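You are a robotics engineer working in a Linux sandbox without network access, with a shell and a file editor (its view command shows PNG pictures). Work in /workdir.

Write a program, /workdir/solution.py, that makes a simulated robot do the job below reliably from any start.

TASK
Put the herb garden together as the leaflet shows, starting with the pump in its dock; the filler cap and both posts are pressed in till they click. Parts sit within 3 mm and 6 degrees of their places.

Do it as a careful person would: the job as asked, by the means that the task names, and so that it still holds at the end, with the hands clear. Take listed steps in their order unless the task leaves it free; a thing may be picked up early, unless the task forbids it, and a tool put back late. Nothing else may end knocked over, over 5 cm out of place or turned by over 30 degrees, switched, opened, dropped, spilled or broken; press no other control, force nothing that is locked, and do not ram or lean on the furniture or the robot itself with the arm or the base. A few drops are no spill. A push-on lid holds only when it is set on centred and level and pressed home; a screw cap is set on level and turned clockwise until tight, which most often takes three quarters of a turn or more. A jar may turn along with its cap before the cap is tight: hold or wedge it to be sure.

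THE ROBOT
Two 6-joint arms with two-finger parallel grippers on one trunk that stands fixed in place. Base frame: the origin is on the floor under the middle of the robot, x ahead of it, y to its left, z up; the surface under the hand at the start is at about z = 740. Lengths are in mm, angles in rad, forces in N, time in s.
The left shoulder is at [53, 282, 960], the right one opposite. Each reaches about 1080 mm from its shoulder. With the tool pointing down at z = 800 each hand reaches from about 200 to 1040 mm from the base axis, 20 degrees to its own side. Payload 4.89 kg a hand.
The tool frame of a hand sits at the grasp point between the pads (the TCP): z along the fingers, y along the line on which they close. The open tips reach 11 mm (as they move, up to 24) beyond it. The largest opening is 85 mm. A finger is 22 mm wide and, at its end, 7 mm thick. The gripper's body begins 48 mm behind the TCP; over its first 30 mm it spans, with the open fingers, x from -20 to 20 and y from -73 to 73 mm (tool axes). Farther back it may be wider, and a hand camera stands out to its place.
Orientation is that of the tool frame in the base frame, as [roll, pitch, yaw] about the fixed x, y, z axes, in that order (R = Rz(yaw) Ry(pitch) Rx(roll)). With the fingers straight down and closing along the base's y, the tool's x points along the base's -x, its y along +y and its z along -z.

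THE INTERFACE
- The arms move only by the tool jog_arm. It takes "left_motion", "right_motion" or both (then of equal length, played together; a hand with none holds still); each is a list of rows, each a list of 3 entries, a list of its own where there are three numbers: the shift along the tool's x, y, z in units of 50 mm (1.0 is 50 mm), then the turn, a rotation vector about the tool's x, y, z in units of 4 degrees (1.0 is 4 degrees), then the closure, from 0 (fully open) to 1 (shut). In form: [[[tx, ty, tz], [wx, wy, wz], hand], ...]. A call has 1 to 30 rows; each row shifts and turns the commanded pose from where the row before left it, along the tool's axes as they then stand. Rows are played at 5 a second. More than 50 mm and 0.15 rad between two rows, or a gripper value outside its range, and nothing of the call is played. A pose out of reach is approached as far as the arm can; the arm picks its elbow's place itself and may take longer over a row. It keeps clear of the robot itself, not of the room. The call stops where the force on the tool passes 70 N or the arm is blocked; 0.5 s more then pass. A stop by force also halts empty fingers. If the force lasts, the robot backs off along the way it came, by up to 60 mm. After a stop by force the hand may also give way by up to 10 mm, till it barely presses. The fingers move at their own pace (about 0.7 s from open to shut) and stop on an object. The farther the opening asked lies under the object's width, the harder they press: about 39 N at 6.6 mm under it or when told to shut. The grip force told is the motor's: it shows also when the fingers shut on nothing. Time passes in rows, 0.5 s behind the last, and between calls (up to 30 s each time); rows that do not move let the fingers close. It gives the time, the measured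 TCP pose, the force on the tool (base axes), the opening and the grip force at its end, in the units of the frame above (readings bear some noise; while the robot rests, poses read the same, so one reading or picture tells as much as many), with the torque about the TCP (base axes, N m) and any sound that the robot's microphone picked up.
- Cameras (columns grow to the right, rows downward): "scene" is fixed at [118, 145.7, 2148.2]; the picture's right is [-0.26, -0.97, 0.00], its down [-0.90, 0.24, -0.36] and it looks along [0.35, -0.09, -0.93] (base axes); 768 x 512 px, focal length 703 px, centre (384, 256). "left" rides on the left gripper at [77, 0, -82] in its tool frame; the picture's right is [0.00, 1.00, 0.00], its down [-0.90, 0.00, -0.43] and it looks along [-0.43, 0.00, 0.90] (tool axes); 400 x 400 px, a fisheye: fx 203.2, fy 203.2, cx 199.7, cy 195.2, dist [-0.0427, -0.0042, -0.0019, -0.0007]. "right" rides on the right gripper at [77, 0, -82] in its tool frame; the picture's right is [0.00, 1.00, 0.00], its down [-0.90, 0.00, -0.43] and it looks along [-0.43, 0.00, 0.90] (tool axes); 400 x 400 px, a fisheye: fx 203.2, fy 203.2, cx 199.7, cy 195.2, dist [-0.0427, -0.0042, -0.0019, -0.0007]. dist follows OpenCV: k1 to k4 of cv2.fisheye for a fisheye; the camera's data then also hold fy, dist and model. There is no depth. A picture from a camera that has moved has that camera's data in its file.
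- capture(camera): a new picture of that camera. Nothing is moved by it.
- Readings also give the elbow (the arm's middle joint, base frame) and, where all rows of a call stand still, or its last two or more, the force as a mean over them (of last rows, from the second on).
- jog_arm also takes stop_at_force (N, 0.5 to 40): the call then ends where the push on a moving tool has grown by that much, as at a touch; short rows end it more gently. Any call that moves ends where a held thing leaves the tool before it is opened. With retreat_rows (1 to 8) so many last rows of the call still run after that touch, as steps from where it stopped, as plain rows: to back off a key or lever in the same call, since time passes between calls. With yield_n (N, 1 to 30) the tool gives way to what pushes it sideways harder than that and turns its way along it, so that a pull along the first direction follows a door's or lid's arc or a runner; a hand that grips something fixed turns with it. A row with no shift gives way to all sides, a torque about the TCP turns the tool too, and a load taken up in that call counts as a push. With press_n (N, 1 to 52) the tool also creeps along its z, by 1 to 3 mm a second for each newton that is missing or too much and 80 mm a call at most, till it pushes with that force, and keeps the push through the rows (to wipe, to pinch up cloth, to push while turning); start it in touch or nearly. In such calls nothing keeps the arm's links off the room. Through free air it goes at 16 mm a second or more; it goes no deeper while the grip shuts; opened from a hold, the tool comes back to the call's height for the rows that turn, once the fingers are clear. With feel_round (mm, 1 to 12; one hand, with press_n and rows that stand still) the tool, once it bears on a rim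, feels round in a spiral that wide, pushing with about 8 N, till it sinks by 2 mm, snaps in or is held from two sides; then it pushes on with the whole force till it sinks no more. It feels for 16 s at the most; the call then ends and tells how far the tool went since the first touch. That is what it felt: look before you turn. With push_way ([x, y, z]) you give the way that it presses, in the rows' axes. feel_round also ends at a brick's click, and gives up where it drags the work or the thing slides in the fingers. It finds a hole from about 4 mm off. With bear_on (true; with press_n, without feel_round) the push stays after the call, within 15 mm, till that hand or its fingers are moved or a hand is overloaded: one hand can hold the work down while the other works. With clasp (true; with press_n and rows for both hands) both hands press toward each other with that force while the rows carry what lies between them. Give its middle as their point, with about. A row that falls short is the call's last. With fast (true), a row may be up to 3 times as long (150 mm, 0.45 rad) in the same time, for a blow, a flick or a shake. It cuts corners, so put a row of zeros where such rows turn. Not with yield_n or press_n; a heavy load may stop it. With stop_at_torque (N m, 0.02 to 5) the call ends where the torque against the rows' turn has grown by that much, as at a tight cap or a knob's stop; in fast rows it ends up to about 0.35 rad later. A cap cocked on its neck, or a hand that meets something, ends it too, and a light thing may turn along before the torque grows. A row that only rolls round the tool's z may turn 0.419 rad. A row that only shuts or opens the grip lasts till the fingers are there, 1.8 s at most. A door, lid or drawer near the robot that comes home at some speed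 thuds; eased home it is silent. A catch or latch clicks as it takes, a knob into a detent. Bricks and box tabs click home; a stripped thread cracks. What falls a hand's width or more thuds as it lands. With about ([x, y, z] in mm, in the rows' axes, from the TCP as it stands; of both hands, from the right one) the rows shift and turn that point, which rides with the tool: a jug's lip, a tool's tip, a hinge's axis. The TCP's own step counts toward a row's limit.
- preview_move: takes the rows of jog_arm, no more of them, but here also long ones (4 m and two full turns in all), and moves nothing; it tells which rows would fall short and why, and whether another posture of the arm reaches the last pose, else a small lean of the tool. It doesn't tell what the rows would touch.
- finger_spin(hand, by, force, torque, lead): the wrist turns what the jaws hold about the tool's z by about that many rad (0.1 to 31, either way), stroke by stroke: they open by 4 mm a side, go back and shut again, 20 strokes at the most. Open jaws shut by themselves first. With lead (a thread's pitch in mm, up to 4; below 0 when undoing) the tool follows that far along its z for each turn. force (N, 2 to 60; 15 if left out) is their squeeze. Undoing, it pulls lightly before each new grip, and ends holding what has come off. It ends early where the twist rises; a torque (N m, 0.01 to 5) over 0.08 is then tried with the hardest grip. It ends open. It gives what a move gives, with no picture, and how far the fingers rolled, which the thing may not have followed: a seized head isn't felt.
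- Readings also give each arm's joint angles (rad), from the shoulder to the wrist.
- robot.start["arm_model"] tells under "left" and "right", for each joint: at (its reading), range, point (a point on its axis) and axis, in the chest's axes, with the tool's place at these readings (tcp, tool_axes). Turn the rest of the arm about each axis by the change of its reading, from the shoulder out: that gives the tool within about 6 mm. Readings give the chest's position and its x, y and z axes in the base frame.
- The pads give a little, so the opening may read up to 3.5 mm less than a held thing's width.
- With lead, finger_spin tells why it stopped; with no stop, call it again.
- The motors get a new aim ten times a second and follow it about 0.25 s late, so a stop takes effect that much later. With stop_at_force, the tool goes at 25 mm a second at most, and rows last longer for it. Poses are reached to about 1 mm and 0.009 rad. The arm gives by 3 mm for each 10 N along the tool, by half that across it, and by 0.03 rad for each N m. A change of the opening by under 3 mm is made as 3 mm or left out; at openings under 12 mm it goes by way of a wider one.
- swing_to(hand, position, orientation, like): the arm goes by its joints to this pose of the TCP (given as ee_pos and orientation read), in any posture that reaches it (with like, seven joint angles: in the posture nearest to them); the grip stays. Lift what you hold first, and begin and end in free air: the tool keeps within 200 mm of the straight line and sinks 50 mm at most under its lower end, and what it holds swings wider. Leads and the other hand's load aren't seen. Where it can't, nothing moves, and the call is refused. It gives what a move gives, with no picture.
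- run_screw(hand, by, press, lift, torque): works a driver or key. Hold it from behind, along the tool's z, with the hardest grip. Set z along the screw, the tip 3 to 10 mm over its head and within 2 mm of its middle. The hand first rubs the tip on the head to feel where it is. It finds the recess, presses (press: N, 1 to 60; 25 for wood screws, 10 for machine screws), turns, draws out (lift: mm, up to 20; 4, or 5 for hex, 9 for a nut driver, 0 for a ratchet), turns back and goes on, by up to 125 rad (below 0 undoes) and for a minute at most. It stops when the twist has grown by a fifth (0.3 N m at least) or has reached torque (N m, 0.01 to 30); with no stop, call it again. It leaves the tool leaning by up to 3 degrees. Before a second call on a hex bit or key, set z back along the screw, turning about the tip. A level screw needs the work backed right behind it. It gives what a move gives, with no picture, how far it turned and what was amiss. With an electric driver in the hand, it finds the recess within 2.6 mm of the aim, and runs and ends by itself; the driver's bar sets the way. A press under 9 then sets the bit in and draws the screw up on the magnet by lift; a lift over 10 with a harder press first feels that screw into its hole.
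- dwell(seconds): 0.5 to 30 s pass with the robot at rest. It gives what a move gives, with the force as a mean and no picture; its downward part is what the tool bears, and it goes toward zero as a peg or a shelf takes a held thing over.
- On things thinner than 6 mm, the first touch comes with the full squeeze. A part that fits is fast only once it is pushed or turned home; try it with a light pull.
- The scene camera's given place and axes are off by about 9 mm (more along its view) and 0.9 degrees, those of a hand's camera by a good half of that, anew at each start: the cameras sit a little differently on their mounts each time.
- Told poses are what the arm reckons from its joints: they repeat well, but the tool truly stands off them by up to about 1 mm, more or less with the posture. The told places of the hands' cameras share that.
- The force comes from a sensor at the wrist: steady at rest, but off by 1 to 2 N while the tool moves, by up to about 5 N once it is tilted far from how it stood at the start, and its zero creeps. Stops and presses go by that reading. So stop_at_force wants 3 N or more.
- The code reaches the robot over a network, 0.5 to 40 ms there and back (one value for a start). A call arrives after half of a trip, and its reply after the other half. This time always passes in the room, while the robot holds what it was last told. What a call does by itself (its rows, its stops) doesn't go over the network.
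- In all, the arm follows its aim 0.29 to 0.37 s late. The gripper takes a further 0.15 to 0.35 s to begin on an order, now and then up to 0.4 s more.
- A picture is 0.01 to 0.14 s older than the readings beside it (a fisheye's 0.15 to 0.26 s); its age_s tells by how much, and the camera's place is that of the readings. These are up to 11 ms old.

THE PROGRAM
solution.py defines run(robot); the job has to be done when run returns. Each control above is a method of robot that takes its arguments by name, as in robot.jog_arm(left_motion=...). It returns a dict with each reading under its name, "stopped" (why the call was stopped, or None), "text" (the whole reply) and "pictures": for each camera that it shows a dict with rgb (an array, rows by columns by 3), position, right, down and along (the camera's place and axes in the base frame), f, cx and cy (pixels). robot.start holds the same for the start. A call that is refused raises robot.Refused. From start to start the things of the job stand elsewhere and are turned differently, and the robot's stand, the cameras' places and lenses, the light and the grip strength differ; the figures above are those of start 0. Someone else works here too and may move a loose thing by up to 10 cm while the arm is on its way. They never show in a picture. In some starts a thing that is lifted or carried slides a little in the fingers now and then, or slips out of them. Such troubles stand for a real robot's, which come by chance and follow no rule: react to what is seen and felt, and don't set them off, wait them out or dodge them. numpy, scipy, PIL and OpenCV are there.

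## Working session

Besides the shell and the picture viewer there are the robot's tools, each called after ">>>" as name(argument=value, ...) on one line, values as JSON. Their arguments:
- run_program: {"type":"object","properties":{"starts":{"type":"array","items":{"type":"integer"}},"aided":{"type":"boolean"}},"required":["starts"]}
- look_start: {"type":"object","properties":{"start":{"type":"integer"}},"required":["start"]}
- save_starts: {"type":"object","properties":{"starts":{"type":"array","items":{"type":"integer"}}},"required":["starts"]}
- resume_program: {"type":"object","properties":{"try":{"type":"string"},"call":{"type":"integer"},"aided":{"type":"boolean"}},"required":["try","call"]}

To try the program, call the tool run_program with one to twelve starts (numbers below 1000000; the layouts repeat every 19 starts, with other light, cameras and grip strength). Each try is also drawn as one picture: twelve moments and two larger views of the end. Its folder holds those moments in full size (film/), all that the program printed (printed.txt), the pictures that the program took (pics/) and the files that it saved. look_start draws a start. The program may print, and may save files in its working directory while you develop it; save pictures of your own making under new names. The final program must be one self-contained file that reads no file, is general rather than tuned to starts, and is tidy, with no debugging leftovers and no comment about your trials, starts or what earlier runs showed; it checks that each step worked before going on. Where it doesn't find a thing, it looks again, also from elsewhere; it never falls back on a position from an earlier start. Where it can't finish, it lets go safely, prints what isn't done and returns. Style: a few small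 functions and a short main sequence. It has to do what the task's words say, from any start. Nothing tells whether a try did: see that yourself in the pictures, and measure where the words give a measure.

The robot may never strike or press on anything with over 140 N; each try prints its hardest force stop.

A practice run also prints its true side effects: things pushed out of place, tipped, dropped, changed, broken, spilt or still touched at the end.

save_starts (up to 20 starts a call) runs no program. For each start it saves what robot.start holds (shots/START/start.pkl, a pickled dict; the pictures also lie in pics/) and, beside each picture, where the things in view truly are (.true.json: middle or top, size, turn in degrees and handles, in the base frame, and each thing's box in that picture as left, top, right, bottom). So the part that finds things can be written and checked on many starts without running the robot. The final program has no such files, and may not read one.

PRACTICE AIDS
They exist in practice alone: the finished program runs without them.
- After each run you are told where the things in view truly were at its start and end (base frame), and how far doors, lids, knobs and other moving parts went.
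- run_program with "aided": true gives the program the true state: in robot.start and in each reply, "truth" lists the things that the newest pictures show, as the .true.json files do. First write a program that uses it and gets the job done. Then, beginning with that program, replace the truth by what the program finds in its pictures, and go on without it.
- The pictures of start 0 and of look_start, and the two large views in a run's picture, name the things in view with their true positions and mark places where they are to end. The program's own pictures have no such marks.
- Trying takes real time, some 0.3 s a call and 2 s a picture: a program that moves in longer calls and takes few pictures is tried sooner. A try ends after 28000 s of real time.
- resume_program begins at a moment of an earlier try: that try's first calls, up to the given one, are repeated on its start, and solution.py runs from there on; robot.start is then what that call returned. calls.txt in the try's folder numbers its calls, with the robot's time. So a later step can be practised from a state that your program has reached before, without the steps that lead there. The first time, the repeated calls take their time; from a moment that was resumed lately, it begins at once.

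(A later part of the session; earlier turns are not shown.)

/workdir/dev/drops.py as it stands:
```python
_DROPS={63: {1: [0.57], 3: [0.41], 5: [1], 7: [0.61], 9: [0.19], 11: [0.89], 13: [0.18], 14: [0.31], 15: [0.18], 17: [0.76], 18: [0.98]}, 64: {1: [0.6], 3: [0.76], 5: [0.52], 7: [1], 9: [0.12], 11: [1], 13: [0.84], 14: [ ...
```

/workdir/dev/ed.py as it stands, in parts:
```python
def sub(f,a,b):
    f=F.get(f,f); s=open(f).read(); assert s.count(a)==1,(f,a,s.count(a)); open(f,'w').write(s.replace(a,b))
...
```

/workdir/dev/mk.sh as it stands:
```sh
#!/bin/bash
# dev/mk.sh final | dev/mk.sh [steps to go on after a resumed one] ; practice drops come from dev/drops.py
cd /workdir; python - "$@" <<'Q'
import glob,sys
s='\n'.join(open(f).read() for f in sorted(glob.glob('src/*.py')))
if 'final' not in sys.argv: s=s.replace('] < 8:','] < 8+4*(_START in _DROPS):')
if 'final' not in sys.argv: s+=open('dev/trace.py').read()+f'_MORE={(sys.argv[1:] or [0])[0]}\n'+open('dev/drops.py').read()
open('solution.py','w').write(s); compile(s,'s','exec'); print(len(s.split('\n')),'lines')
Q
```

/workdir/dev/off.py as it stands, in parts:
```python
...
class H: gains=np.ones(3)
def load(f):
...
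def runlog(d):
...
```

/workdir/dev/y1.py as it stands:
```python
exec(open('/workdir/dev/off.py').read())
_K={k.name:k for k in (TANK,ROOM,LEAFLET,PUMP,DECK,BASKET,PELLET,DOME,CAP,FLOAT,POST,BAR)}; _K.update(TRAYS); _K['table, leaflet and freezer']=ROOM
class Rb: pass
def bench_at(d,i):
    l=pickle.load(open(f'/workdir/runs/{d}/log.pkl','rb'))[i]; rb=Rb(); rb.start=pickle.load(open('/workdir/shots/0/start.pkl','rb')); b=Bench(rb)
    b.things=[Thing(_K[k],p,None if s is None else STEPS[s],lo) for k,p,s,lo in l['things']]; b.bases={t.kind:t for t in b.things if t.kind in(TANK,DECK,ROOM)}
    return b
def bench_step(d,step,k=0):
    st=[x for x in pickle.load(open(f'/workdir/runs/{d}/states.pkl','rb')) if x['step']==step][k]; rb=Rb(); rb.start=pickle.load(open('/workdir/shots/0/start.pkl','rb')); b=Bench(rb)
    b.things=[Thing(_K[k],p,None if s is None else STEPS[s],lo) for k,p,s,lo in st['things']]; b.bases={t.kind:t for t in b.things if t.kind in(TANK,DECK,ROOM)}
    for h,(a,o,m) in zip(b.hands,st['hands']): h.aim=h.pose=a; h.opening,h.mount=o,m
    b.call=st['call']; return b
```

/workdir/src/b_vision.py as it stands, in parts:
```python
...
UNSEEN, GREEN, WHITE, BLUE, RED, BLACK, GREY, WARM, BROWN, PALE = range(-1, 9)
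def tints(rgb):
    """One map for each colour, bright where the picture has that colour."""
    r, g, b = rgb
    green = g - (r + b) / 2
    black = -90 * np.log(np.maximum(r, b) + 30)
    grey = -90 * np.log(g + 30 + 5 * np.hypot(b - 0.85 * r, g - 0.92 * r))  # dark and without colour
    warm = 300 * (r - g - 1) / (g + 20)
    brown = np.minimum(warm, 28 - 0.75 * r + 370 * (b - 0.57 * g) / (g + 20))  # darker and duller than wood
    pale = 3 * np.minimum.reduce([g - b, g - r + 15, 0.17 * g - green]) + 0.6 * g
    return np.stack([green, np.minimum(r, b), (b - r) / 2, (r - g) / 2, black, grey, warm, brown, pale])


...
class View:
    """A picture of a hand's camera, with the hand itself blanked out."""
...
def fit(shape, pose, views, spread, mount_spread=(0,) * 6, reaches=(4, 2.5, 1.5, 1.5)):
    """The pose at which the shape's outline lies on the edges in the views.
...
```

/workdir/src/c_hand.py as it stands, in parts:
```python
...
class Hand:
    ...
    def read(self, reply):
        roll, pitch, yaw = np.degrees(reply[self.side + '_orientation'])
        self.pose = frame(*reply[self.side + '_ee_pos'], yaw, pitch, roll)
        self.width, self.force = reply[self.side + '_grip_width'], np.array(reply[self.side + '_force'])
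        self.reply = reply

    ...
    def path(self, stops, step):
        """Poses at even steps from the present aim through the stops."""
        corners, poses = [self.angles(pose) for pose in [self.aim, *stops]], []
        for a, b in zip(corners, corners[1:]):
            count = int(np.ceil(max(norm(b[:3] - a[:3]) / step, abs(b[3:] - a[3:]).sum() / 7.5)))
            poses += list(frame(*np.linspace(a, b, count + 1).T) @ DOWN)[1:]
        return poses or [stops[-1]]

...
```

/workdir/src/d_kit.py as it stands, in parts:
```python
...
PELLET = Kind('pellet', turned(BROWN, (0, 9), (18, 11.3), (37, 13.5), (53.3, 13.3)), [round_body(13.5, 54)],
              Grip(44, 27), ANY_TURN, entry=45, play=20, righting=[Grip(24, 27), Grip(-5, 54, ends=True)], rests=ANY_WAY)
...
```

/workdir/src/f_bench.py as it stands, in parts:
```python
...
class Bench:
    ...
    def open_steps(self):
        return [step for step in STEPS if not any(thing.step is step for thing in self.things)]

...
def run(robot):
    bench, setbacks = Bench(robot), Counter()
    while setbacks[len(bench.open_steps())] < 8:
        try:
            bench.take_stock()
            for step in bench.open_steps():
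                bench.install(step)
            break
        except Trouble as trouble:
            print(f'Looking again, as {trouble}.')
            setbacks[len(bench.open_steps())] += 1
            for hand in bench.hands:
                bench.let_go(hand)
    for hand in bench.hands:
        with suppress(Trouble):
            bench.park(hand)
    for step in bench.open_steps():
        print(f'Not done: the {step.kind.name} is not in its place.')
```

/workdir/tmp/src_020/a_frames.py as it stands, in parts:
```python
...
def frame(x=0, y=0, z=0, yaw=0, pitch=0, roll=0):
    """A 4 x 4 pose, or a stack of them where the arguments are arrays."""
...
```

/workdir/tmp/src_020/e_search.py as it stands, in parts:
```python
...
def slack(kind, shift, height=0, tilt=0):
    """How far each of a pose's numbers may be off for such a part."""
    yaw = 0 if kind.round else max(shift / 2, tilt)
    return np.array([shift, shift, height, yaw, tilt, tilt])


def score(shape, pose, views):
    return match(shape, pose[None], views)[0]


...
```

```bash
cd /workdir; cat dev/trace.py; cat dev/z3.py; cat dev/z4.py; cat dev/off.py; cat dev/ed.py
```

```text
# ======== development tracing (not part of the final program)
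import pickle, time, traceback, sys, glob, os
_NM={'pump':'water pump','light bar':'light bar','filler cap':'filler cap','float stick':'float stick','pellet':'peat pellet','basket':'grow basket','dome':'sprout dome','deck':'grow deck'}
_KINDS={k.name:k for k in (TANK,ROOM,LEAFLET,PUMP,DECK,BASKET,PELLET,DOME,CAP,FLOAT,POST,BAR)}; _KINDS.update(TRAYS); _KN={v:k for k,v in _KINDS.items()}; _KINDS['table, leaflet and freezer']=ROOM
_T0=time.time(); _CAP=2400; _LOG=[]; _SCENES=[]; _STATES=[]; _TXT=open('trace.txt','w'); _B=[]; _START=int(__import__('re').search(r'start(\d+)',os.getcwd())[1])
np.set_printoptions(precision=1,suppress=True,linewidth=220)
def _say(*a): print(*a,file=_TXT,flush=True)
def _true(reply,kind,p):
    c=[t for t in reply.get('truth') or [] if t['name']==_NM.get(kind.name)]
    return min(c,key=lambda t:norm(np.array(t['centre'])-p)) if c else None
def _err(reply,kind,pose):
    mid=(pose@frame(z=kind.height/2))[:3,3]; t=_true(reply,kind,mid)
    return '-' if t is None else f"true-est {np.array(t['centre'])-mid} tilt {t['tilt']}"+('' if kind.round else f" yaw {(t['yaw']-numbers(pose)[3]+90)%180-90:.1f}")
def _caller():
    f=sys._getframe(2); n=[]
    while f and len(n)<3:
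        if not f.f_code.co_name.startswith(('_','<')): n.append(f.f_code.co_name)
        f=f.f_back
    return '/'.join(n[::-1])
def _things(s): return [(_KN[t.kind],t.pose.copy(),t.step and _ALL.index(t.step),t.lost) for t in s.things]
def _pose(k,p): return f'{(p@frame(z=k.height/2))[:3,3]} tilt {angle(p[:3,2],UP):.0f}'
_ALL=list(STEPS); _CALLS=[0]; _LAST=[{}]; _STEP=[None]
def _wrap():
    play,look,read=Hand.play,Hand.look,Hand.read
    def _play(s,poses,**k):
        held=s.held; t0=s.reply['t']
        if _START in _DROPS and time.time()-_T0>_CAP: raise KeyboardInterrupt
        try: return play(s,poses,**k)
        finally:
            _CALLS[0]+=s.reply['t']!=t0; r=s.reply['stopped']; _LAST[0]=s.reply
            r0=r and ('touch' if 'changed by as much' in r else r[:200])
            _say(f"  #{_CALLS[0]} t{s.reply['t']:.0f} {s.side[0]} {_caller()} n{len(poses)} {numbers(s.pose@DOWN)} lag{(s.pose-poses[-1])[:3,3]} w{s.width:.1f} F{s.force}",(f'HELD {(s.pose@s.hold)[:3,3]} '+_err(s.reply,held.kind,s.pose@s.hold)) if held else '',('STOP '+r0) if r else '',f"HEARD {s.reply['heard']}" if s.reply.get('heard') else '')
    def _look(s):
        r=s.robot.capture(camera=s.side); _CALLS[0]+=1; pic=r['pictures'][s.side]; _LAST[0]=r
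        _LOG.append(dict(name=_caller(),call=_CALLS[0],side=s.side,pic=pic,pose=s.pose,width=s.width,truth=r.get('truth'),mount=s.mount,things=_things(_B[0]),step=_STEP[0]))
        _say(f'  #{_CALLS[0]} pic {len(_LOG)-1}'); _B[0]._view=View(s,pic); return _B[0]._view
    Hand.play,Hand.look=_play,_look
    def after(name,note):
        f=getattr(Bench,name)
        def _g(s,*a,**k):
            try: r=f(s,*a,**k)
            except Trouble as e:
                if not hasattr(e,'said'): _say('TROUBLE',name,e); e.said=1
                raise
            _say(name.upper(),note(s,r,*a)); return r
        setattr(Bench,name,_g)
    init=Bench.__init__
    def _init(s,r):
        if r.start['t']>0: r.start['pictures']=pickle.load(open('/workdir/shots/0/start.pkl','rb'))['pictures']
        init(s,r); _B.append(s); s._t0=r.start['t']; s._m=[h.mount for h in s.hands]
    Bench.__init__=_init
    g=globals(); fit0,refine0=g['fit'],g['hunt']; last=[None]; fits=[]
    def _fit(*a,**k): last[0]=fit0(*a,**k); return last[0]
    def _hunt(kind,*a):
        r=refine0(kind,*a); fits.append(r); _say('HUNT',f'{r[0]:.2f}',r[1] is not None and _pose(kind,r[1])); return r
    g['fit'],g['hunt']=_fit,_hunt
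    after('calibrate',lambda s,r,h,t,*a:f"{h.side} {np.round(numbers(inv(s._m[s.hands.index(h)])@h.mount),2).tolist()} {np.round(numbers(t.pose),2).tolist()} "+_err(_LAST[0],t.kind,t.pose))
    after('survey',lambda s,r,h,*a:'\n    '.join(['']+[f'{t.kind.name} {numbers(t.pose)[:4]} '+('LOST' if t.lost is not None else _err(_LAST[0],t.kind,t.pose)) for t in s.things if t.kind in LOOSE_PARTS[h.side] or t.kind is TRAYS[h.side]]))
    def _conf(s,r,hand,kind,shape,pose,tool):
        q=last[0]; _LOG[-1]['confirm']=(kind.name,shape is kind.shape,pose,q)
        return f"{kind.name} {'part' if shape is kind.shape else 'mate'} {numbers(q)[:4]} moved {(numbers(q)-numbers(pose))} m{score(shape,q,[s._view]):.2f} "+(_err(_LAST[0],kind,q) if shape is kind.shape else '')
    after('locate',_conf)
    after('lower',lambda s,r,h,t,*a:f'{h.held.kind.name} foot-goal {(h.pose@h.hold-t@h.hold)[:3,3]}')
    ov=Bench.overview
    def _ov(s):
        r=s._after=ov(s); _CALLS[0]+=1; return r
    Bench.overview=_ov
    def _leads(s,r,t):
        _SCENES.append((s.before,s._after,t.kind.name,t.lost,[middle(t.kind,p) for p in r])); return f"{len(_SCENES)-1} {[middle(t.kind,p)[:2] for p in r]}"
    after('leads',_leads)
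    after('push_home',lambda s,r,*a:''); after('free',lambda s,r,*a:r)
    def _found(s,r,t):
        o=f"{t.kind.name} {_pose(t.kind,t.pose)} m{max(f[0] for f in fits if f[1] is not None and gap(f[1],t.pose)<.01):.2f} {_err(_LAST[0],t.kind,t.pose)}"; fits.clear(); return o
    after('find',_found)
    after('inspect',lambda s,r:f"{numbers(s.bases[TANK].pose)[:4]} lost {[t.kind.name for t in s.things if t.lost is not None]}")
    after('take',lambda s,r,t,w:f"{t.kind.name} w{w.grip.width} {w.hand.side} pitch {np.degrees(np.arccos(np.clip(-w.grasp[2,2],-1,1))):.0f} plan {w.cost:.0f}")
    after('install',lambda s,r,step:step.kind.name); after('explore',lambda s,r:'')
    inst=Bench.install
    def _inst(s,step):
        _STEP[0]=_ALL.index(step)
        if _STEP[0]>getattr(s,'_until',max(_DROPS.get(_START,[99]))): raise KeyboardInterrupt
        _STATES.append(dict(call=_CALLS[0],t=max(h.reply['t'] for h in s.hands),step=_STEP[0],things=_things(s),hands=[(h.aim,h.opening,h.mount) for h in s.hands],gains=[h.gains for h in s.hands],before=s.before))
        _say(f'STEP {_STEP[0]} {step.kind.name} at call {_CALLS[0]}'); return inst(s,step)
    stock=Bench.take_stock; tries=Counter()
    def _stock(s):   # practice: give a hopeless part up and go on with the rest
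        tries[_STEP[0]]+=1
        if _START in _DROPS and _STEP[0] is not None and tries[_STEP[0]]>5 and _ALL[_STEP[0]] in s.open_steps() and _STEP[0]!=1:
            i=_STEP[0]; gone=[i]+([j for j in(i+4,i+8) if j<14] if 2<=i<10 else [18] if i in(16,17) else [])
            _say('TROUBLE SKIPPED',gone)
            for j in gone:
                if _ALL[j] in STEPS: STEPS.remove(_ALL[j])
            for t in s.things:
                if t.lost is not None or t.fallen:
                    import copy; k=copy.copy(t.kind); _KN[k]=_KN[t.kind]; t.kind,t.lost=k,None
        return stock(s)
    Bench.take_stock=_stock
    Bench.install=_inst
    ex=Bench.explore
    def _ex(s):
        t=s.left.reply['t']
        if not s._t0: return ex(s)
        st=min((x for f in glob.glob(f'/workdir/runs/*_start{_START}/states.pkl') for x in pickle.load(open(f,'rb'))),key=lambda x:abs(x['t']-s._t0))
        s.things=[Thing(_KINDS[k],p,None if i is None else _ALL[i],l) for k,p,i,l in st['things']]; _CALLS[0]=st['call']
        s.bases={t.kind:t for t in s.things if t.kind in (TANK,DECK,ROOM)}; s.before=st.get('before') or s.overview()
        for h,(a,o,m) in zip(s.hands,st['hands']): h.aim,h.opening,h.mount=a,o,m
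        for h,g in zip(s.hands,st.get('gains',[])): h.gains=g
        for x in s.things:
            if x.fallen and x.lost is None: x.lost=x.pose
        s._until=st['step']+_MORE
        _say('RESUMED',st['step'],st['t'],t)
    Bench.explore=_ex
    travel=Bench.travel; drops={k:list(v) for k,v in _DROPS.get(_START,{}).items()}; origin={}; put=Bench.put; seat=[False]
    def _put(s,way,goal,into): 
        seat[0]=into; return put(s,way,goal,into)
    Bench.put=_put
    def _travel(s,hand,*stops):
        i=_STEP[0]
        if hand.held and seat[0] and drops.get(i):   # practice: let go on the way
            seat[0]=False; tries[i]=0; f=drops[i].pop(0); thing=hand.held
            if i in origin and origin[i][0] is hand:
                back=overhead(release(hand,thing.kind,thing.kind.grip,hand.hold,origin[i][1],s.obstacles(thing)),thing.kind)
                with suppress(Trouble): travel(s,hand,back)
                if not hand.held: raise Trouble('it slipped out of the fingers')
            origin.setdefault(i,(hand,thing.pose))
            poses=hand.path([*route(hand,stops[0],s.obstacles(hand.held)),*stops],25); k=max(1,int(len(poses)*f)); poses+=[poses[-1]]*2
            hand.held=None
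            if k>4: hand.play(poses[:k-4][-30:]) if k<=34 else (hand.play(poses[:k-34]),hand.play(poses[k-34:k-4]))
            if k>4: hand.play([poses[k-5]]*2)
            rows=poses[max(k-4,0):k+2]; out=[]; aim=hand.aim
            for i,p in enumerate(rows):
                d=inv(aim)@p; aim=p
                out.append([list(d[:3,3]/50),list(Rotation.from_matrix(d[:3,:3]).as_rotvec(degrees=True)/4),1 if i<len(rows)-4 else 1-(hand.span+12)/85])
            hand.read(hand.robot.jog_arm(**{hand.side+'_motion':out})); _CALLS[0]+=1; hand.aim=hand.pose; hand.opening=hand.span+12
            thing.lost=hand.pose@hand.hold; raise Trouble(f'the {thing.kind.name} was let go for practice')
        return travel(s,hand,*stops)
    Bench.travel=_travel
_run=run; _print=print; print=lambda *a,**k:_print(*a,**{"file":_TXT,"flush":True,**k})
def run(robot):
    t0=time.time(); _wrap()
    try: _run(robot)
    except KeyboardInterrupt: pass
    except Exception: _say(traceback.format_exc()); _print("EXC",traceback.format_exc()[-120:])
    if _B: _say('OPEN',[_ALL.index(s) for s in _B[0].open_steps()])
    pickle.dump(_LOG,open('log.pkl','wb')); pickle.dump(_SCENES,open('scenes.pkl','wb')); pickle.dump(_STATES,open('states.pkl','wb')); _say('real',time.time()-t0,'cpu',time.process_time())
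# z3.py RUN... : repeats the logged surveys offline and compares with the truth
exec(open('/workdir/dev/y1.py').read())
for d in sys.argv[1:]:
    L=runlog(d); out=''
    for side in ('left','right'):
        ids=[i for i,l in enumerate(L) if 'survey' in l['name'] and l['side']==side]; b=bench_at(d,ids[0]); h=getattr(b,side); vs=iter([L[i]['view'] for i in ids+ids]); used=[]
        def look(*a): used.append(next(vs)); return used[-1]
        b.look_from=look; n=len(b.things); base=b.bases[DECK if side=='left' else TANK].pose[:2,3]+((0,140) if side=='left' else (-20,-330)); b.survey(h,*base)
        T=[t for i in ids for t in L[i]['truth'] or []]; out+=f' | {side[0]} {len(ids)}/{len(used)}:'
        for t in b.things[n:]:
            if t.kind.name=='tray': continue
            c=[norm(np.array(x['centre'])-middle(t.kind,t.pose)) for x in T if x['name']==NM.get(t.kind.name)]
            s=score(t.kind.shape,t.pose,used)
            if t.lost is not None: out+=f' {t.kind.name[:2]}LOST'
            elif s<.66 or c and min(c)>3: out+=f' {t.kind.name[:2]}{s:.2f}'+(f'e{min(c):.0f}' if c else '')
    print(d,out,flush=True)
# z4.py make | z4.py KINDS [part parts] : benchmark of hunt on the logged close views of lost parts
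exec(open('/workdir/dev/y1.py').read())
F='/workdir/dev/close.pkl'
if sys.argv[1]=='make':
    C=pickle.load(open(F,'rb')) if os.path.exists(F) else []; done={c[0] for c in C}
    for d in sorted(os.listdir('/workdir/runs')):
        if int(d[:3])<13 or d in done or not os.path.exists(f'/workdir/runs/{d}/log.pkl'): continue
        L=runlog(d); i=0; seen=Counter()
        while i<len(L):
            l=L[i]
            if not l['name'].startswith('examine/look_around'): i+=1; continue
            ids=[j for j in range(i,min(i+3,len(L))) if L[j]['name']==l['name']]; i+=len(ids)
            if len(ids)<3: continue
            k,near,_,_=l['things'][-1]; kind=_K[k]; things=[t for t in l['things'][:-1] if t[3] is None]
            known=[middle(kind,p) for n,p,*_ in things if n==k]
            T=[t for j in ids for t in L[j]['truth'] or [] if t['name']==NM.get(k) and all(norm(np.array(t['centre'])-c)>8 for c in known) and norm(np.array(t['centre'])-middle(kind,near))<25]
            if not T: continue
            key=(k,tuple(np.round(np.array(T[0]['centre'])/4))); seen[key]+=1
            if seen[key]>3 or T[0]['tilt']<5 and kind is not PUMP and RANDOM.random()<.6: continue
            wide=[j for j in range(max(ids[0]-3,0),ids[0]) if L[j]['name'].startswith('find/')]
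            pack=lambda js:[(L[j]['pic'],L[j]['pose'],L[j]['width'],L[j]['view'].hand.mount,L[j]['view'].hand.gains) for j in js]
            C.append((d,ids[0],k,near,things,pack(ids),pack(wide),T[0]))
    pickle.dump(C,open(F,'wb')); print(Counter(c[2] for c in C)); sys.exit()
def views(ls):
    out=[]; h=H()
    for pic,pose,w,m,g in ls: h.pose,h.width,h.mount,h.gains=pose,w,m,g; out.append(View(h,pic))
    return out
def cases(kinds):
    for d,i,k,near,things,cl,wide,t in pickle.load(open(F,'rb')):
        if kinds=='all' or k[:4] in kinds.split(','): yield d,i,_K[k],near,[Thing(_K[n],p,None if s is None else STEPS[s]) for n,p,s,_ in things],views(cl),views(wide),t
if __name__=='__main__':
    part,parts=map(int,sys.argv[2:4] or (0,1)); n=bad=0; E=[]
    if os.path.exists('/tmp/variant.py'): exec(open('/tmp/variant.py').read())
    for j,(d,i,kind,near,o,vs,wide,t) in enumerate(cases(sys.argv[1])):
        if j%parts!=part: continue
        val,q=hunt(kind,np.vstack([[near],scatter(kind,near,6,o,6000)]),[],vs,o); n+=1
        e,tl=(99,0) if q is None else (norm(middle(kind,q)-t['centre']),angle(q[:3,2],UP)); E.append((min(e,10),min(abs(tl-t['tilt']),20),val))
        if e>4 or abs(tl-t['tilt'])>9 or val<SURE: bad+=e>4 or abs(tl-t['tilt'])>9; print(d,i,kind.name,t['centre'],t['tilt'],f'-> {val:.2f} err {e:.0f} tilt {tl:.0f}',flush=True)
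    print('bad',bad,'of',n,np.mean(E,0))
import glob,pickle,time,sys,os
WB=True
sys.path.insert(0,'/workdir/dev')
for f in sorted(glob.glob('/workdir/src/[a-f]_*.py')): exec(compile(open(f).read(),f,'exec'))
from view import save,grid,up
np.set_printoptions(precision=2,suppress=True,linewidth=200)
class H: gains=np.ones(3)
def load(f):
    L=pickle.load(open(f,'rb')); hands={}
    for l in L:
        h=hands.setdefault(l['side'],H())
        if not hasattr(h,'mount'): h.mount=h.first=l['mount']
        h.pose,h.width=l['pose'],l['width']; l['view']=View(h,l['pic'])
    T={}
    for l in L:
        for t in l['truth'] or []: T[(t['name'],tuple(t['centre']))]=t
    return L,hands,list(T.values())
V=lambda L,*n,side=None:[l['view'] for l in L if l['name'] in n and side in (None,l['side'])]
def draw(view,items,k=2,mask=False):
    im=view.lens['rgb'].copy()
    if mask: im[np.isnan(view.tints[0])]+=np.array([60,0,0],np.uint8)
    im=up(im,k).copy()
    for shape,pose in items:
        _,P,_,_=view.outline(shape,pose[None])
        for u in view.pixels(carry(inv(view.camera())@pose,P)): cv2.circle(im,tuple(np.round(((u+.5)*k-.5)*16).astype(int).tolist()),10,(255,0,255),-1,shift=4)
    return im[::-1,::-1]
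def crop(view,c,half=40,n=200,items=(),tint=None):
    cam=view.camera(); d=unit(np.array(c)-cam[:3,3]); r=unit(np.cross(d,UP)+1e-6); dn=np.cross(d,r)
    a=(np.arange(n)-n/2+.5)*2*half/n
    P=np.array(c)+a[None,:,None]*r+a[:,None,None]*dn
    m=view.pixels(carry(inv(cam),P)).astype(np.float32)
    src=view.lens['rgb'] if tint is None else np.repeat(np.clip(np.nan_to_num(view.tints[tint[0]]*tint[1]+tint[2]),0,255).astype(np.uint8)[...,None],3,2)
    im=cv2.remap(src,m[...,0],m[...,1],cv2.INTER_CUBIC)
    D=norm(np.array(c)-cam[:3,3])
    for shape,pose in items:
        Q=carry(pose,view.outline(shape,pose[None])[1])-cam[:3,3]; Q=Q*(D/(Q@d))[:,None]
        for u in np.c_[Q@r,Q@dn]*n/2/half+n/2-.5: cv2.circle(im,tuple(np.round(u*16).astype(int).tolist()),8,(255,0,255),-1,shift=4)
    return im
def loadcal(f):
    cal=pickle.load(open('/workdir/dev/cal.pkl','rb')); L,hands,T=load(f)
    for s,h in hands.items(): h.mount=cal[f,s]
    for l in L: h=hands[l['side']]; h.pose,h.width=l['pose'],l['width']; l['view']=View(h,l['pic'])
    return L,hands,T
def dims(build,x0,cases,reaches=(3,2,1.5,1.5),posefree=(0,1,3)):
    """fit shape dimensions over cases [(pose,views)]; build(x) must keep the point count"""
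    x=np.array(x0,float); poses=[c[0] for c in cases]
    for reach in reaches:
        sh=build(x); J=[]
        for i in range(len(x)):
            y=x.copy(); y[i]+=1e-3; J.append((build(y)[:,:3]-sh[:,:3])/1e-3)
        J=np.stack(J,-1); rows=[]; rhs=[]; n=len(x); m=len(posefree)
        for ci,(_,vs) in enumerate(cases):
            for v in vs:
                P,F,A=trace(sh,poses[ci],v,reach)
                if not len(P): continue
                k=np.argmin(norm(P[:,None]-sh[None,:,:3],axis=2),1)
                r=lambda Q,p=poses[ci]:((v.pixels(carry(inv(v.camera())@p,Q))-F)*A).sum(1)
                r0=r(P); M=np.zeros((len(P),n+m*len(cases)+1)); M[:,-1]=1
                for i in range(n): M[:,i]=(r(P+J[k,:,i]*.01)-r0)/.01
                for j,a in enumerate(posefree): M[:,n+ci*m+j]=(r(P,poses[ci]@frame(*np.eye(6)[a]*.01))-r0)/.01
                rows.append(M); rhs.append(r0)
        M=np.vstack(rows); r0=np.concatenate(rhs); d=np.zeros(M.shape[1])
        for it in range(10):
            w=1/(1+((r0+M@d)/.35)**2); d=-np.linalg.solve(M.T@(M*w[:,None])+np.diag([.05]*(len(d)-1)+[1e9]),M.T@(w*r0))
        x+=d[:n]
        for ci in range(len(cases)):
            s=np.zeros(6); s[list(posefree)]=d[n+ci*m:n+ci*m+m]; poses[ci]=poses[ci]@frame(*s)
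    print('dims',x.round(2),'median',np.median(abs(r0+M@d)).round(2),len(r0)); return x,poses
def fixcount(build,x0):
    """freeze sample counts by linearising"""
    x0=np.array(x0,float); s0=build(x0); J=[(build(x0+np.eye(len(x0))[i]*1e-5)-s0)/1e-5 for i in range(len(x0))]
    return lambda x:s0+sum(j*d for j,d in zip(J,x-x0))
def runlog(d):
    L=pickle.load(open(f'/workdir/runs/{d}/log.pkl','rb')); final={l['side']:l['mount'] for l in L}; hands={s:H() for s in final}
    class Lazy(dict):
        def __missing__(l,k):
            h=hands[l['side']]; h.mount=final[l['side']]; h.pose,h.width=l['pose'],l['width']; return View(h,l['pic'])
    L=[Lazy(l) for l in L]
    src=L
    if not L[0]['name'].endswith('explore'):
        f=[g for g in sorted(glob.glob('/workdir/runs/*_start'+d.split('start')[1])) if os.path.exists(g+'/log.pkl')]
        for g in f[::-1]:
            src=[Lazy(l) for l in pickle.load(open(g+'/log.pkl','rb'))[:25]]
            if src and src[0]['name'].endswith('explore'): break
        for s in 'left','right': hands.setdefault(s,H()); final.setdefault(s,[l for l in src if l['side']==s][-1]['mount'])
    k=[l for l in src if 'survey' in l['name'] and l['side']=='right']
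    if k and WB:
        tank=[p for n,p,*_ in k[0]['things'] if n=='tank'][0]
        for side in hands:
            hands[side].gains=balance([l['view'] for l in src[:25] if l['side']==side and l['step'] is None and (l['name'].endswith('explore') if side=='left' else 'calibrate' in l['name'])],carry(tank,TANK_FLOOR))
    return L
KINDS={k.name:k for k in (TANK,PUMP,DECK,BASKET,PELLET,DOME,CAP,FLOAT,POST,BAR)}
NM={'pump':'water pump','light bar':'light bar','filler cap':'filler cap','float stick':'float stick','pellet':'peat pellet','basket':'grow basket','dome':'sprout dome','deck':'grow deck'}
def truth_of(l,name,p):
    c=[t for t in l['truth'] or [] if t['name']==NM.get(name)]
    if not c: return None
    t=min(c,key=lambda t:norm(np.array(t['centre'])[:2]-p[:2,3])); return t if norm(np.array(t['centre'])[:2]-p[:2,3])<15 else None
def confirms(runs,name,mode):
    for d in runs:
        L=runlog(d)
        for i,l in enumerate(L):
            if 'confirm' not in l: continue
            n,part,p0,p=l['confirm']; m='mate' if not part else 'loose' if ('take' in l['name']) else 'seated'
            if n==name and m==mode: yield d,i,l,p0,p
def bias(d,names,mode):
    E=[np.array(t['centre'][:2])-p[:2,3] for n in names for _,i,l,p0,p in confirms([d],n,mode) for t in [truth_of(l,n,p)] if t]
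    return np.median(E,0)
def sub(f,a,b):
    f=F.get(f,f); s=open(f).read(); assert s.count(a)==1,(f,a,s.count(a)); open(f,'w').write(s.replace(a,b))
def between(f,a,b,new):
    f=F.get(f,f); s=open(f).read(); i=s.index(a); j=s.index(b,i) if b else len(s); open(f,'w').write(s[:i]+new+s[j:])
F=dict(a='src/a_frames.py',v='src/b_vision.py',h='src/c_hand.py',k='src/d_kit.py',p='src/e_plan.py',s='src/e_search.py',b='src/f_bench.py',t='dev/trace.py')
```

```bash
cd /workdir; export OMP_NUM_THREADS=1; ls runs | tr '\n' ' '; echo; cat dev/z4.sh; (time python -W ignore dev/z3.py 016_start53 020_start65 018_start205) 2>&1 | tail -8
```

```text
002_start3 003_start0 004_start0 005_start0 006_start0 007_start0 007_start11 007_start13 007_start14 007_start16 007_start3 007_start4 007_start9 008_start19 008_start21 008_start22 008_start23 008_start25 008_start26 008_start27 008_start31 008_start34 008_start37 009_start0 010_start0 011_start0 012_start0 012_start3 012_start4 012_start9 013_start0 013_start2 013_start3 013_start5 014_start0 014_start12 014_start2 014_start5 014_start7 014_start9 015_start1 015_start12 015_start2 015_start5 015_start6 015_start7 016_start38 016_start41 016_start42 016_start46 016_start48 016_start53 017_start1 018_start190 018_start193 018_start198 018_start200 018_start203 018_start205 018_start207 018_start208 019_start57 019_start58 019_start59 019_start60 019_start61 019_start62 020_start63 020_start64 020_start65 020_start66 020_start67 020_start68 
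export OMP_NUM_THREADS=1; cd /workdir; python -W ignore dev/z4.py $1 0 2 > /tmp/o1 2>&1 & python -W ignore dev/z4.py $1 1 2 > /tmp/o2 2>&1; wait; cat /tmp/o1 /tmp/o2 | sort
016_start53  | l 3/3: | r 6/6: pe0.62e0 pe0.49e1 pe0.42e1 do0.62e1
020_start65  | l 3/3: pu0.64e1 | r 3/3: pe0.61e1 do0.64e1
018_start205  | l 3/6: pu0.55e0 | r 6/3:

real	2m20.305s
user	2m18.637s
sys	0m0.862s
```

```bash
cd /workdir; export OMP_NUM_THREADS=1; cat dev/y1.py; cat > dev/z8.py <<'Q'
# z8.py : caches the survey views with the true places, for quick scoring of tints
exec(open('/workdir/dev/y1.py').read())
C=[]
for d in sorted(os.listdir('/workdir/runs')):
    if int(d[:3])<12 or not os.path.exists(f'/workdir/runs/{d}/log.pkl'): continue
    if any(c[0].split('start')[1]==d.split('start')[1] for c in C): continue
    L=runlog(d)
    for side in ('left','right'):
        ids=[i for i,l in enumerate(L[:30]) if 'survey' in l['name'] and l['side']==side][:3]
        if not ids: continue
        T={tuple(t['centre']):t for i in ids for t in L[i]['truth'] or []}
        C.append((d,side,[(L[j]['pic'],L[j]['pose'],L[j]['width'],L[j]['view'].hand.mount,L[j]['view'].hand.gains) for j in ids],list(T.values())))
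pickle.dump(C,open('/workdir/dev/surveys.pkl','wb')); print(len(C))
Q
time python -W ignore dev/z8.py
```

```text
exec(open('/workdir/dev/off.py').read())
_K={k.name:k for k in (TANK,ROOM,LEAFLET,PUMP,DECK,BASKET,PELLET,DOME,CAP,FLOAT,POST,BAR)}; _K.update(TRAYS); _K['table, leaflet and freezer']=ROOM
class Rb: pass
def bench_at(d,i):
    l=pickle.load(open(f'/workdir/runs/{d}/log.pkl','rb'))[i]; rb=Rb(); rb.start=pickle.load(open('/workdir/shots/0/start.pkl','rb')); b=Bench(rb)
    b.things=[Thing(_K[k],p,None if s is None else STEPS[s],lo) for k,p,s,lo in l['things']]; b.bases={t.kind:t for t in b.things if t.kind in(TANK,DECK,ROOM)}
    return b
def bench_step(d,step,k=0):
    st=[x for x in pickle.load(open(f'/workdir/runs/{d}/states.pkl','rb')) if x['step']==step][k]; rb=Rb(); rb.start=pickle.load(open('/workdir/shots/0/start.pkl','rb')); b=Bench(rb)
    b.things=[Thing(_K[k],p,None if s is None else STEPS[s],lo) for k,p,s,lo in st['things']]; b.bases={t.kind:t for t in b.things if t.kind in(TANK,DECK,ROOM)}
    for h,(a,o,m) in zip(b.hands,st['hands']): h.aim=h.pose=a; h.opening,h.mount=o,m
    b.call=st['call']; return bTraceback (most recent call last):
  File "/workdir/dev/z8.py", line 7, in <module>
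    L=runlog(d)
  File "<string>", line 90, in runlog
  File "/workdir/src/b_vision.py", line 124, in balance
    colour = np.nanmedian(np.hstack(colours), axis=1) / views[0].hand.gains
                          ~~~~~~~~~^^^^^^^^^
    return _nx.concatenate(arrs, 1, dtype=dtype, casting=casting)
           ~~~~~~~~~~~~~~~^^^^^^^^^^^^^^^^^^^^^^^^^^^^^^^^^^^^^^^
ValueError: need at least one array to concatenate

real	0m1.245s
user	0m0.850s
sys	0m0.351s
```

```bash
cd /workdir; export OMP_NUM_THREADS=1; sed -i 's/^    L=runlog(d)$/    try: L=runlog(d)\n    except Exception: print("skip",d); continue/' dev/z8.py; time python -W ignore dev/z8.py
cat > dev/z9.py <<'Q'
# z9.py : pellet scores at the truth in the cached survey views, for variants of the tint
exec(open('/workdir/dev/y1.py').read())
def views(ls):
    out=[]; h=H()
    for pic,pose,w,m,g in ls: h.pose,h.width,h.mount,h.gains=pose,w,m,g; out.append(View(h,pic))
    return out
t0=tints
def variant(f):
    def t(rgb):
        m=t0(rgb); m[BROWN]=f(*rgb); return m
    return t
W=lambda r,g,b:300*(r-g-1)/(g+20)
VAR={f'o{o}':(lambda r,g,b,o=o:np.minimum(W(r,g,b),o-0.75*r+370*(b-0.57*g)/(g+20))) for o in (28,40,50,60,75)}
VAR['warm']=W
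if os.path.exists('/tmp/variant.py'): exec(open('/tmp/variant.py').read())
print(list(VAR))
for d,side,ls,T in pickle.load(open('/workdir/dev/surveys.pkl','rb')):
    if side!='right': continue
    P=[frame(*t['centre'][:2],t['centre'][2]-27) for t in T if t['name']=='peat pellet']; out=[]
    for n,f in VAR.items():
        tints=variant(f); vs=views(ls)
        s=[score(PELLET.shape,fit(PELLET.shape,p,vs,slack(PELLET,3)),vs) for p in P]; out.append(f'{min(s):.2f}/{np.mean(s):.2f}')
    print(d,len(P),sum(p[2,3]<742 for p in P),*out)
Q
time python -W ignore dev/z9.py
```

```text
skip 012_start4
67
['o28', 'o40', 'o50', 'o60', 'o75', 'warm']
012_start0 4 0 0.85/0.87 0.86/0.89 0.86/0.90 0.88/0.91 0.88/0.91 0.62/0.84
012_start9 4 0 0.85/0.91 0.86/0.92 0.86/0.92 0.86/0.92 0.86/0.92 0.72/0.89
013_start2 4 0 0.94/0.97 0.94/0.97 0.94/0.97 0.94/0.97 0.93/0.97 0.90/0.96
013_start5 4 0 0.97/0.99 0.97/0.99 0.97/0.99 0.97/0.99 0.98/0.99 0.98/0.99
014_start12 4 0 0.79/0.90 0.80/0.92 0.80/0.92 0.80/0.92 0.81/0.92 0.77/0.92
014_start7 4 0 0.76/0.82 0.79/0.86 0.81/0.88 0.82/0.89 0.82/0.90 0.72/0.89
015_start1 4 0 0.76/0.82 0.79/0.81 0.79/0.82 0.80/0.84 0.80/0.85 0.73/0.85
015_start6 4 0 0.78/0.87 0.80/0.88 0.82/0.89 0.83/0.89 0.83/0.88 0.76/0.87
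016_start38 4 0 0.95/0.96 0.94/0.96 0.92/0.96 0.92/0.95 0.92/0.95 0.74/0.90
016_start41 4 0 0.88/0.93 0.89/0.94 0.89/0.93 0.89/0.93 0.89/0.93 0.69/0.87
016_start42 4 0 0.78/0.87 0.84/0.91 0.85/0.92 0.85/0.92 0.86/0.92 0.80/0.91
016_start46 4 1 0.59/0.85 0.65/0.87 0.69/0.88 0.71/0.89 0.72/0.90 0.31/0.74
016_start48 4 0 0.88/0.90 0.89/0.92 0.89/0.92 0.88/0.93 0.89/0.93 0.41/0.77
016_start53 4 1 0.52/0.62 0.55/0.71 0.58/0.76 0.59/0.80 0.62/0.82 -0.14/0.63
018_start190 4 0 0.79/0.85 0.77/0.86 0.76/0.85 0.76/0.85 0.75/0.85 0.48/0.77
018_start193 4 0 0.80/0.89 0.80/0.90 0.80/0.91 0.80/0.91 0.81/0.91 0.76/0.88
018_start198 4 1 0.84/0.91 0.84/0.92 0.86/0.92 0.85/0.92 0.84/0.92 0.17/0.68
018_start200 4 0 0.85/0.93 0.85/0.94 0.85/0.94 0.85/0.94 0.86/0.95 0.30/0.76
018_start203 4 0 0.89/0.96 0.91/0.97 0.93/0.97 0.93/0.97 0.93/0.98 0.59/0.87
018_start205 4 1 0.69/0.83 0.71/0.84 0.72/0.85 0.75/0.85 0.76/0.86 -0.08/0.61
018_start207 4 0 0.84/0.89 0.84/0.90 0.85/0.90 0.86/0.90 0.88/0.91 0.72/0.87
018_start208 4 1 0.61/0.82 0.68/0.84 0.70/0.85 0.70/0.85 0.69/0.86 0.04/0.63
019_start57 4 0 0.86/0.93 0.86/0.93 0.86/0.93 0.86/0.92 0.85/0.92 0.67/0.88
019_start58 4 0 0.78/0.86 0.82/0.89 0.84/0.91 0.86/0.92 0.86/0.92 0.85/0.89
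019_start59 4 0 0.90/0.94 0.89/0.94 0.89/0.94 0.88/0.94 0.88/0.94 0.79/0.92
019_start60 4 0 0.87/0.89 0.78/0.87 0.79/0.88 0.79/0.89 0.80/0.89 0.68/0.83
019_start61 4 0 0.85/0.93 0.87/0.94 0.87/0.94 0.87/0.94 0.88/0.95 0.76/0.92
019_start62 4 0 0.95/0.98 0.96/0.98 0.96/0.98 0.96/0.98 0.96/0.98 0.96/0.98
020_start63 4 0 0.93/0.95 0.93/0.96 0.93/0.96 0.93/0.96 0.93/0.96 0.90/0.95
020_start64 4 0 0.85/0.90 0.85/0.90 0.85/0.91 0.85/0.91 0.87/0.92 0.57/0.83
020_start65 4 1 0.61/0.76 0.69/0.79 0.71/0.81 0.72/0.82 0.74/0.83 0.16/0.66
020_start66 4 0 0.82/0.93 0.82/0.93 0.83/0.93 0.83/0.92 0.83/0.92 0.65/0.88
020_start67 4 0 0.87/0.93 0.88/0.94 0.88/0.94 0.89/0.95 0.88/0.95 0.28/0.78
real	0m12.660s
user	0m9.499s
sys	0m2.751s

real	0m23.239s
user	0m22.947s
sys	0m0.237s
```

```bash
cd /workdir; export OMP_NUM_THREADS=1; sed -i 's/np.minimum(warm, 28 - 0.75/np.minimum(warm, 60 - 0.75/' src/b_vision.py; time bash dev/z4.sh pell
```

```text
020_start64 193 pellet [646.0, -155.0, 752.0] 84 -> 0.84 err 1 tilt 113
020_start64 199 pellet [646.0, -155.0, 752.0] 84 -> 0.83 err 4 tilt 82
020_start65 123 pellet [820.0, -186.0, 752.0] 84 -> 0.78 err 4 tilt 86
020_start65 168 pellet [834.0, -188.0, 752.0] 84 -> 0.78 err 3 tilt 108
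bad 2 of 23 [1.64 3.38 0.93]
bad 2 of 24 [1.76 1.57 0.92]
real	3m0.104s
user	5m48.984s
sys	0m1.673s
```

```bash
cd /workdir; export OMP_NUM_THREADS=1; sed -i 's/np.minimum(warm, 60 - 0.75/np.minimum(warm, 42 - 0.75/' src/b_vision.py; time bash dev/z4.sh pell
```

```text
bad 0 of 23 [1.43 1.75 0.96]
bad 0 of 24 [1.45 1.51 0.96]
real	2m52.907s
user	5m34.503s
sys	0m2.725s
```

```bash
cd /workdir; python - <<'Q'
exec(open('dev/ed.py').read())
sub('b',"while setbacks[len(bench.open_steps())] < 8:","while setbacks.total() < 30 and setbacks[len(bench.open_steps())] < 8:")
sub('t',"if _START in _DROPS and time.time()-_T0>_CAP","if time.time()-_T0>_CAP")
sub('t',"_CAP=2400","_CAP=3600")
Q
echo '_DROPS={}' > dev/drops.py; dev/mk.sh; cp -r src tmp/src_021
cat dev/sum.py | head -40
```

```text
1473 lines
import sys,re,glob
# one line per step: scores, probes, depth; -q prints only steps with something unusual
quiet='-q' in sys.argv
for d in [g.split('/')[-1] for a in sys.argv[1:] if a!='-q' for g in sorted(glob.glob(f'/workdir/runs/{a}' if 'start' in a else f'/workdir/runs/{a}_*'))]:
    cur=dict(h='explore',c=[],n=0,odd=False); out=[cur]; tail=''; t=0
    for l in open(f'/workdir/runs/{d}/trace.txt'):
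        m=re.match(r'  #\d+ t(\d+)',l); t=m[1] if m else t
        if l.startswith('STEP'):
            cur=dict(h=l.split(' at call')[0][5:]+'@'+l.split()[-1],c=[],n=0,odd=False); out.append(cur)
        elif l.startswith('LOCATE'):
            m=re.search(r'(part|mate) \[.*?\] moved \[(.*?)\] m([\d.-]+) ?(true-est \[(.*?)\])?',l); mv=m[2].split()
            cur['c'].append(f"{m[1][0]}{m[3]}({mv[0]},{mv[1]})"+(f"e({','.join(m[5].split()[:2])})" if m[5] and not quiet else '')); cur['odd']|=float(m[3])<0.5
        elif 'lower/creep' in l: cur['n']+=1
        elif l.startswith('TAKE'): cur['c'].append(l.split()[-5][0]+l.split()[-3]+l.split()[-6]+'/'+l.split()[-1])
        elif l.startswith('LOWER'): cur['c'].append(f"n{cur['n']}["+' '.join(l.split('[')[1].split(']')[0].split())+']'); cur['odd']|=cur['n']>1; cur['n']=0
        elif l.startswith('TROUBLE'): cur['c'].append('!! '+l[8:100].strip()); cur['odd']=True
        elif 'push_home/creep' in l: cur['c'].append('push%.1f'%(float(re.search(r'lag\[(.*?)\]',l)[1].split()[2])-(7.5 if 'dome' in cur['h'] else 22.5)))
        elif l.startswith('INSPECT'): cur['c'].append('lost'+l.split('lost')[1].strip())
        elif l.startswith('FIND'): cur['c'].append('\n      '+' '.join(l.split())); cur['odd']=True
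        elif 'LOST' in l: cur['c'].append(l.split()[0]+' LOST'); cur['odd']=True
        elif l.startswith(('OPEN','real','Traceback')): tail+=' '+l.strip()[:22]
        if 'HEARD' in l: cur['c'].append(l.split('HEARD ')[1].strip()+('*' if 'put/creep' in l else ''))
    print('==',d,'t',t,tail)
    last=None; n=0
    for c in out:
        key=(c['h'].split('@')[0],[x for x in c['c'] if x.startswith('!!')])
        n=n+1 if key==last else 0; last=key
        if n==2: print('   ...')
        if (c['odd'] or not quiet) and n<2: print((c['h']+' '+' '.join(c['c']))[:900])
```

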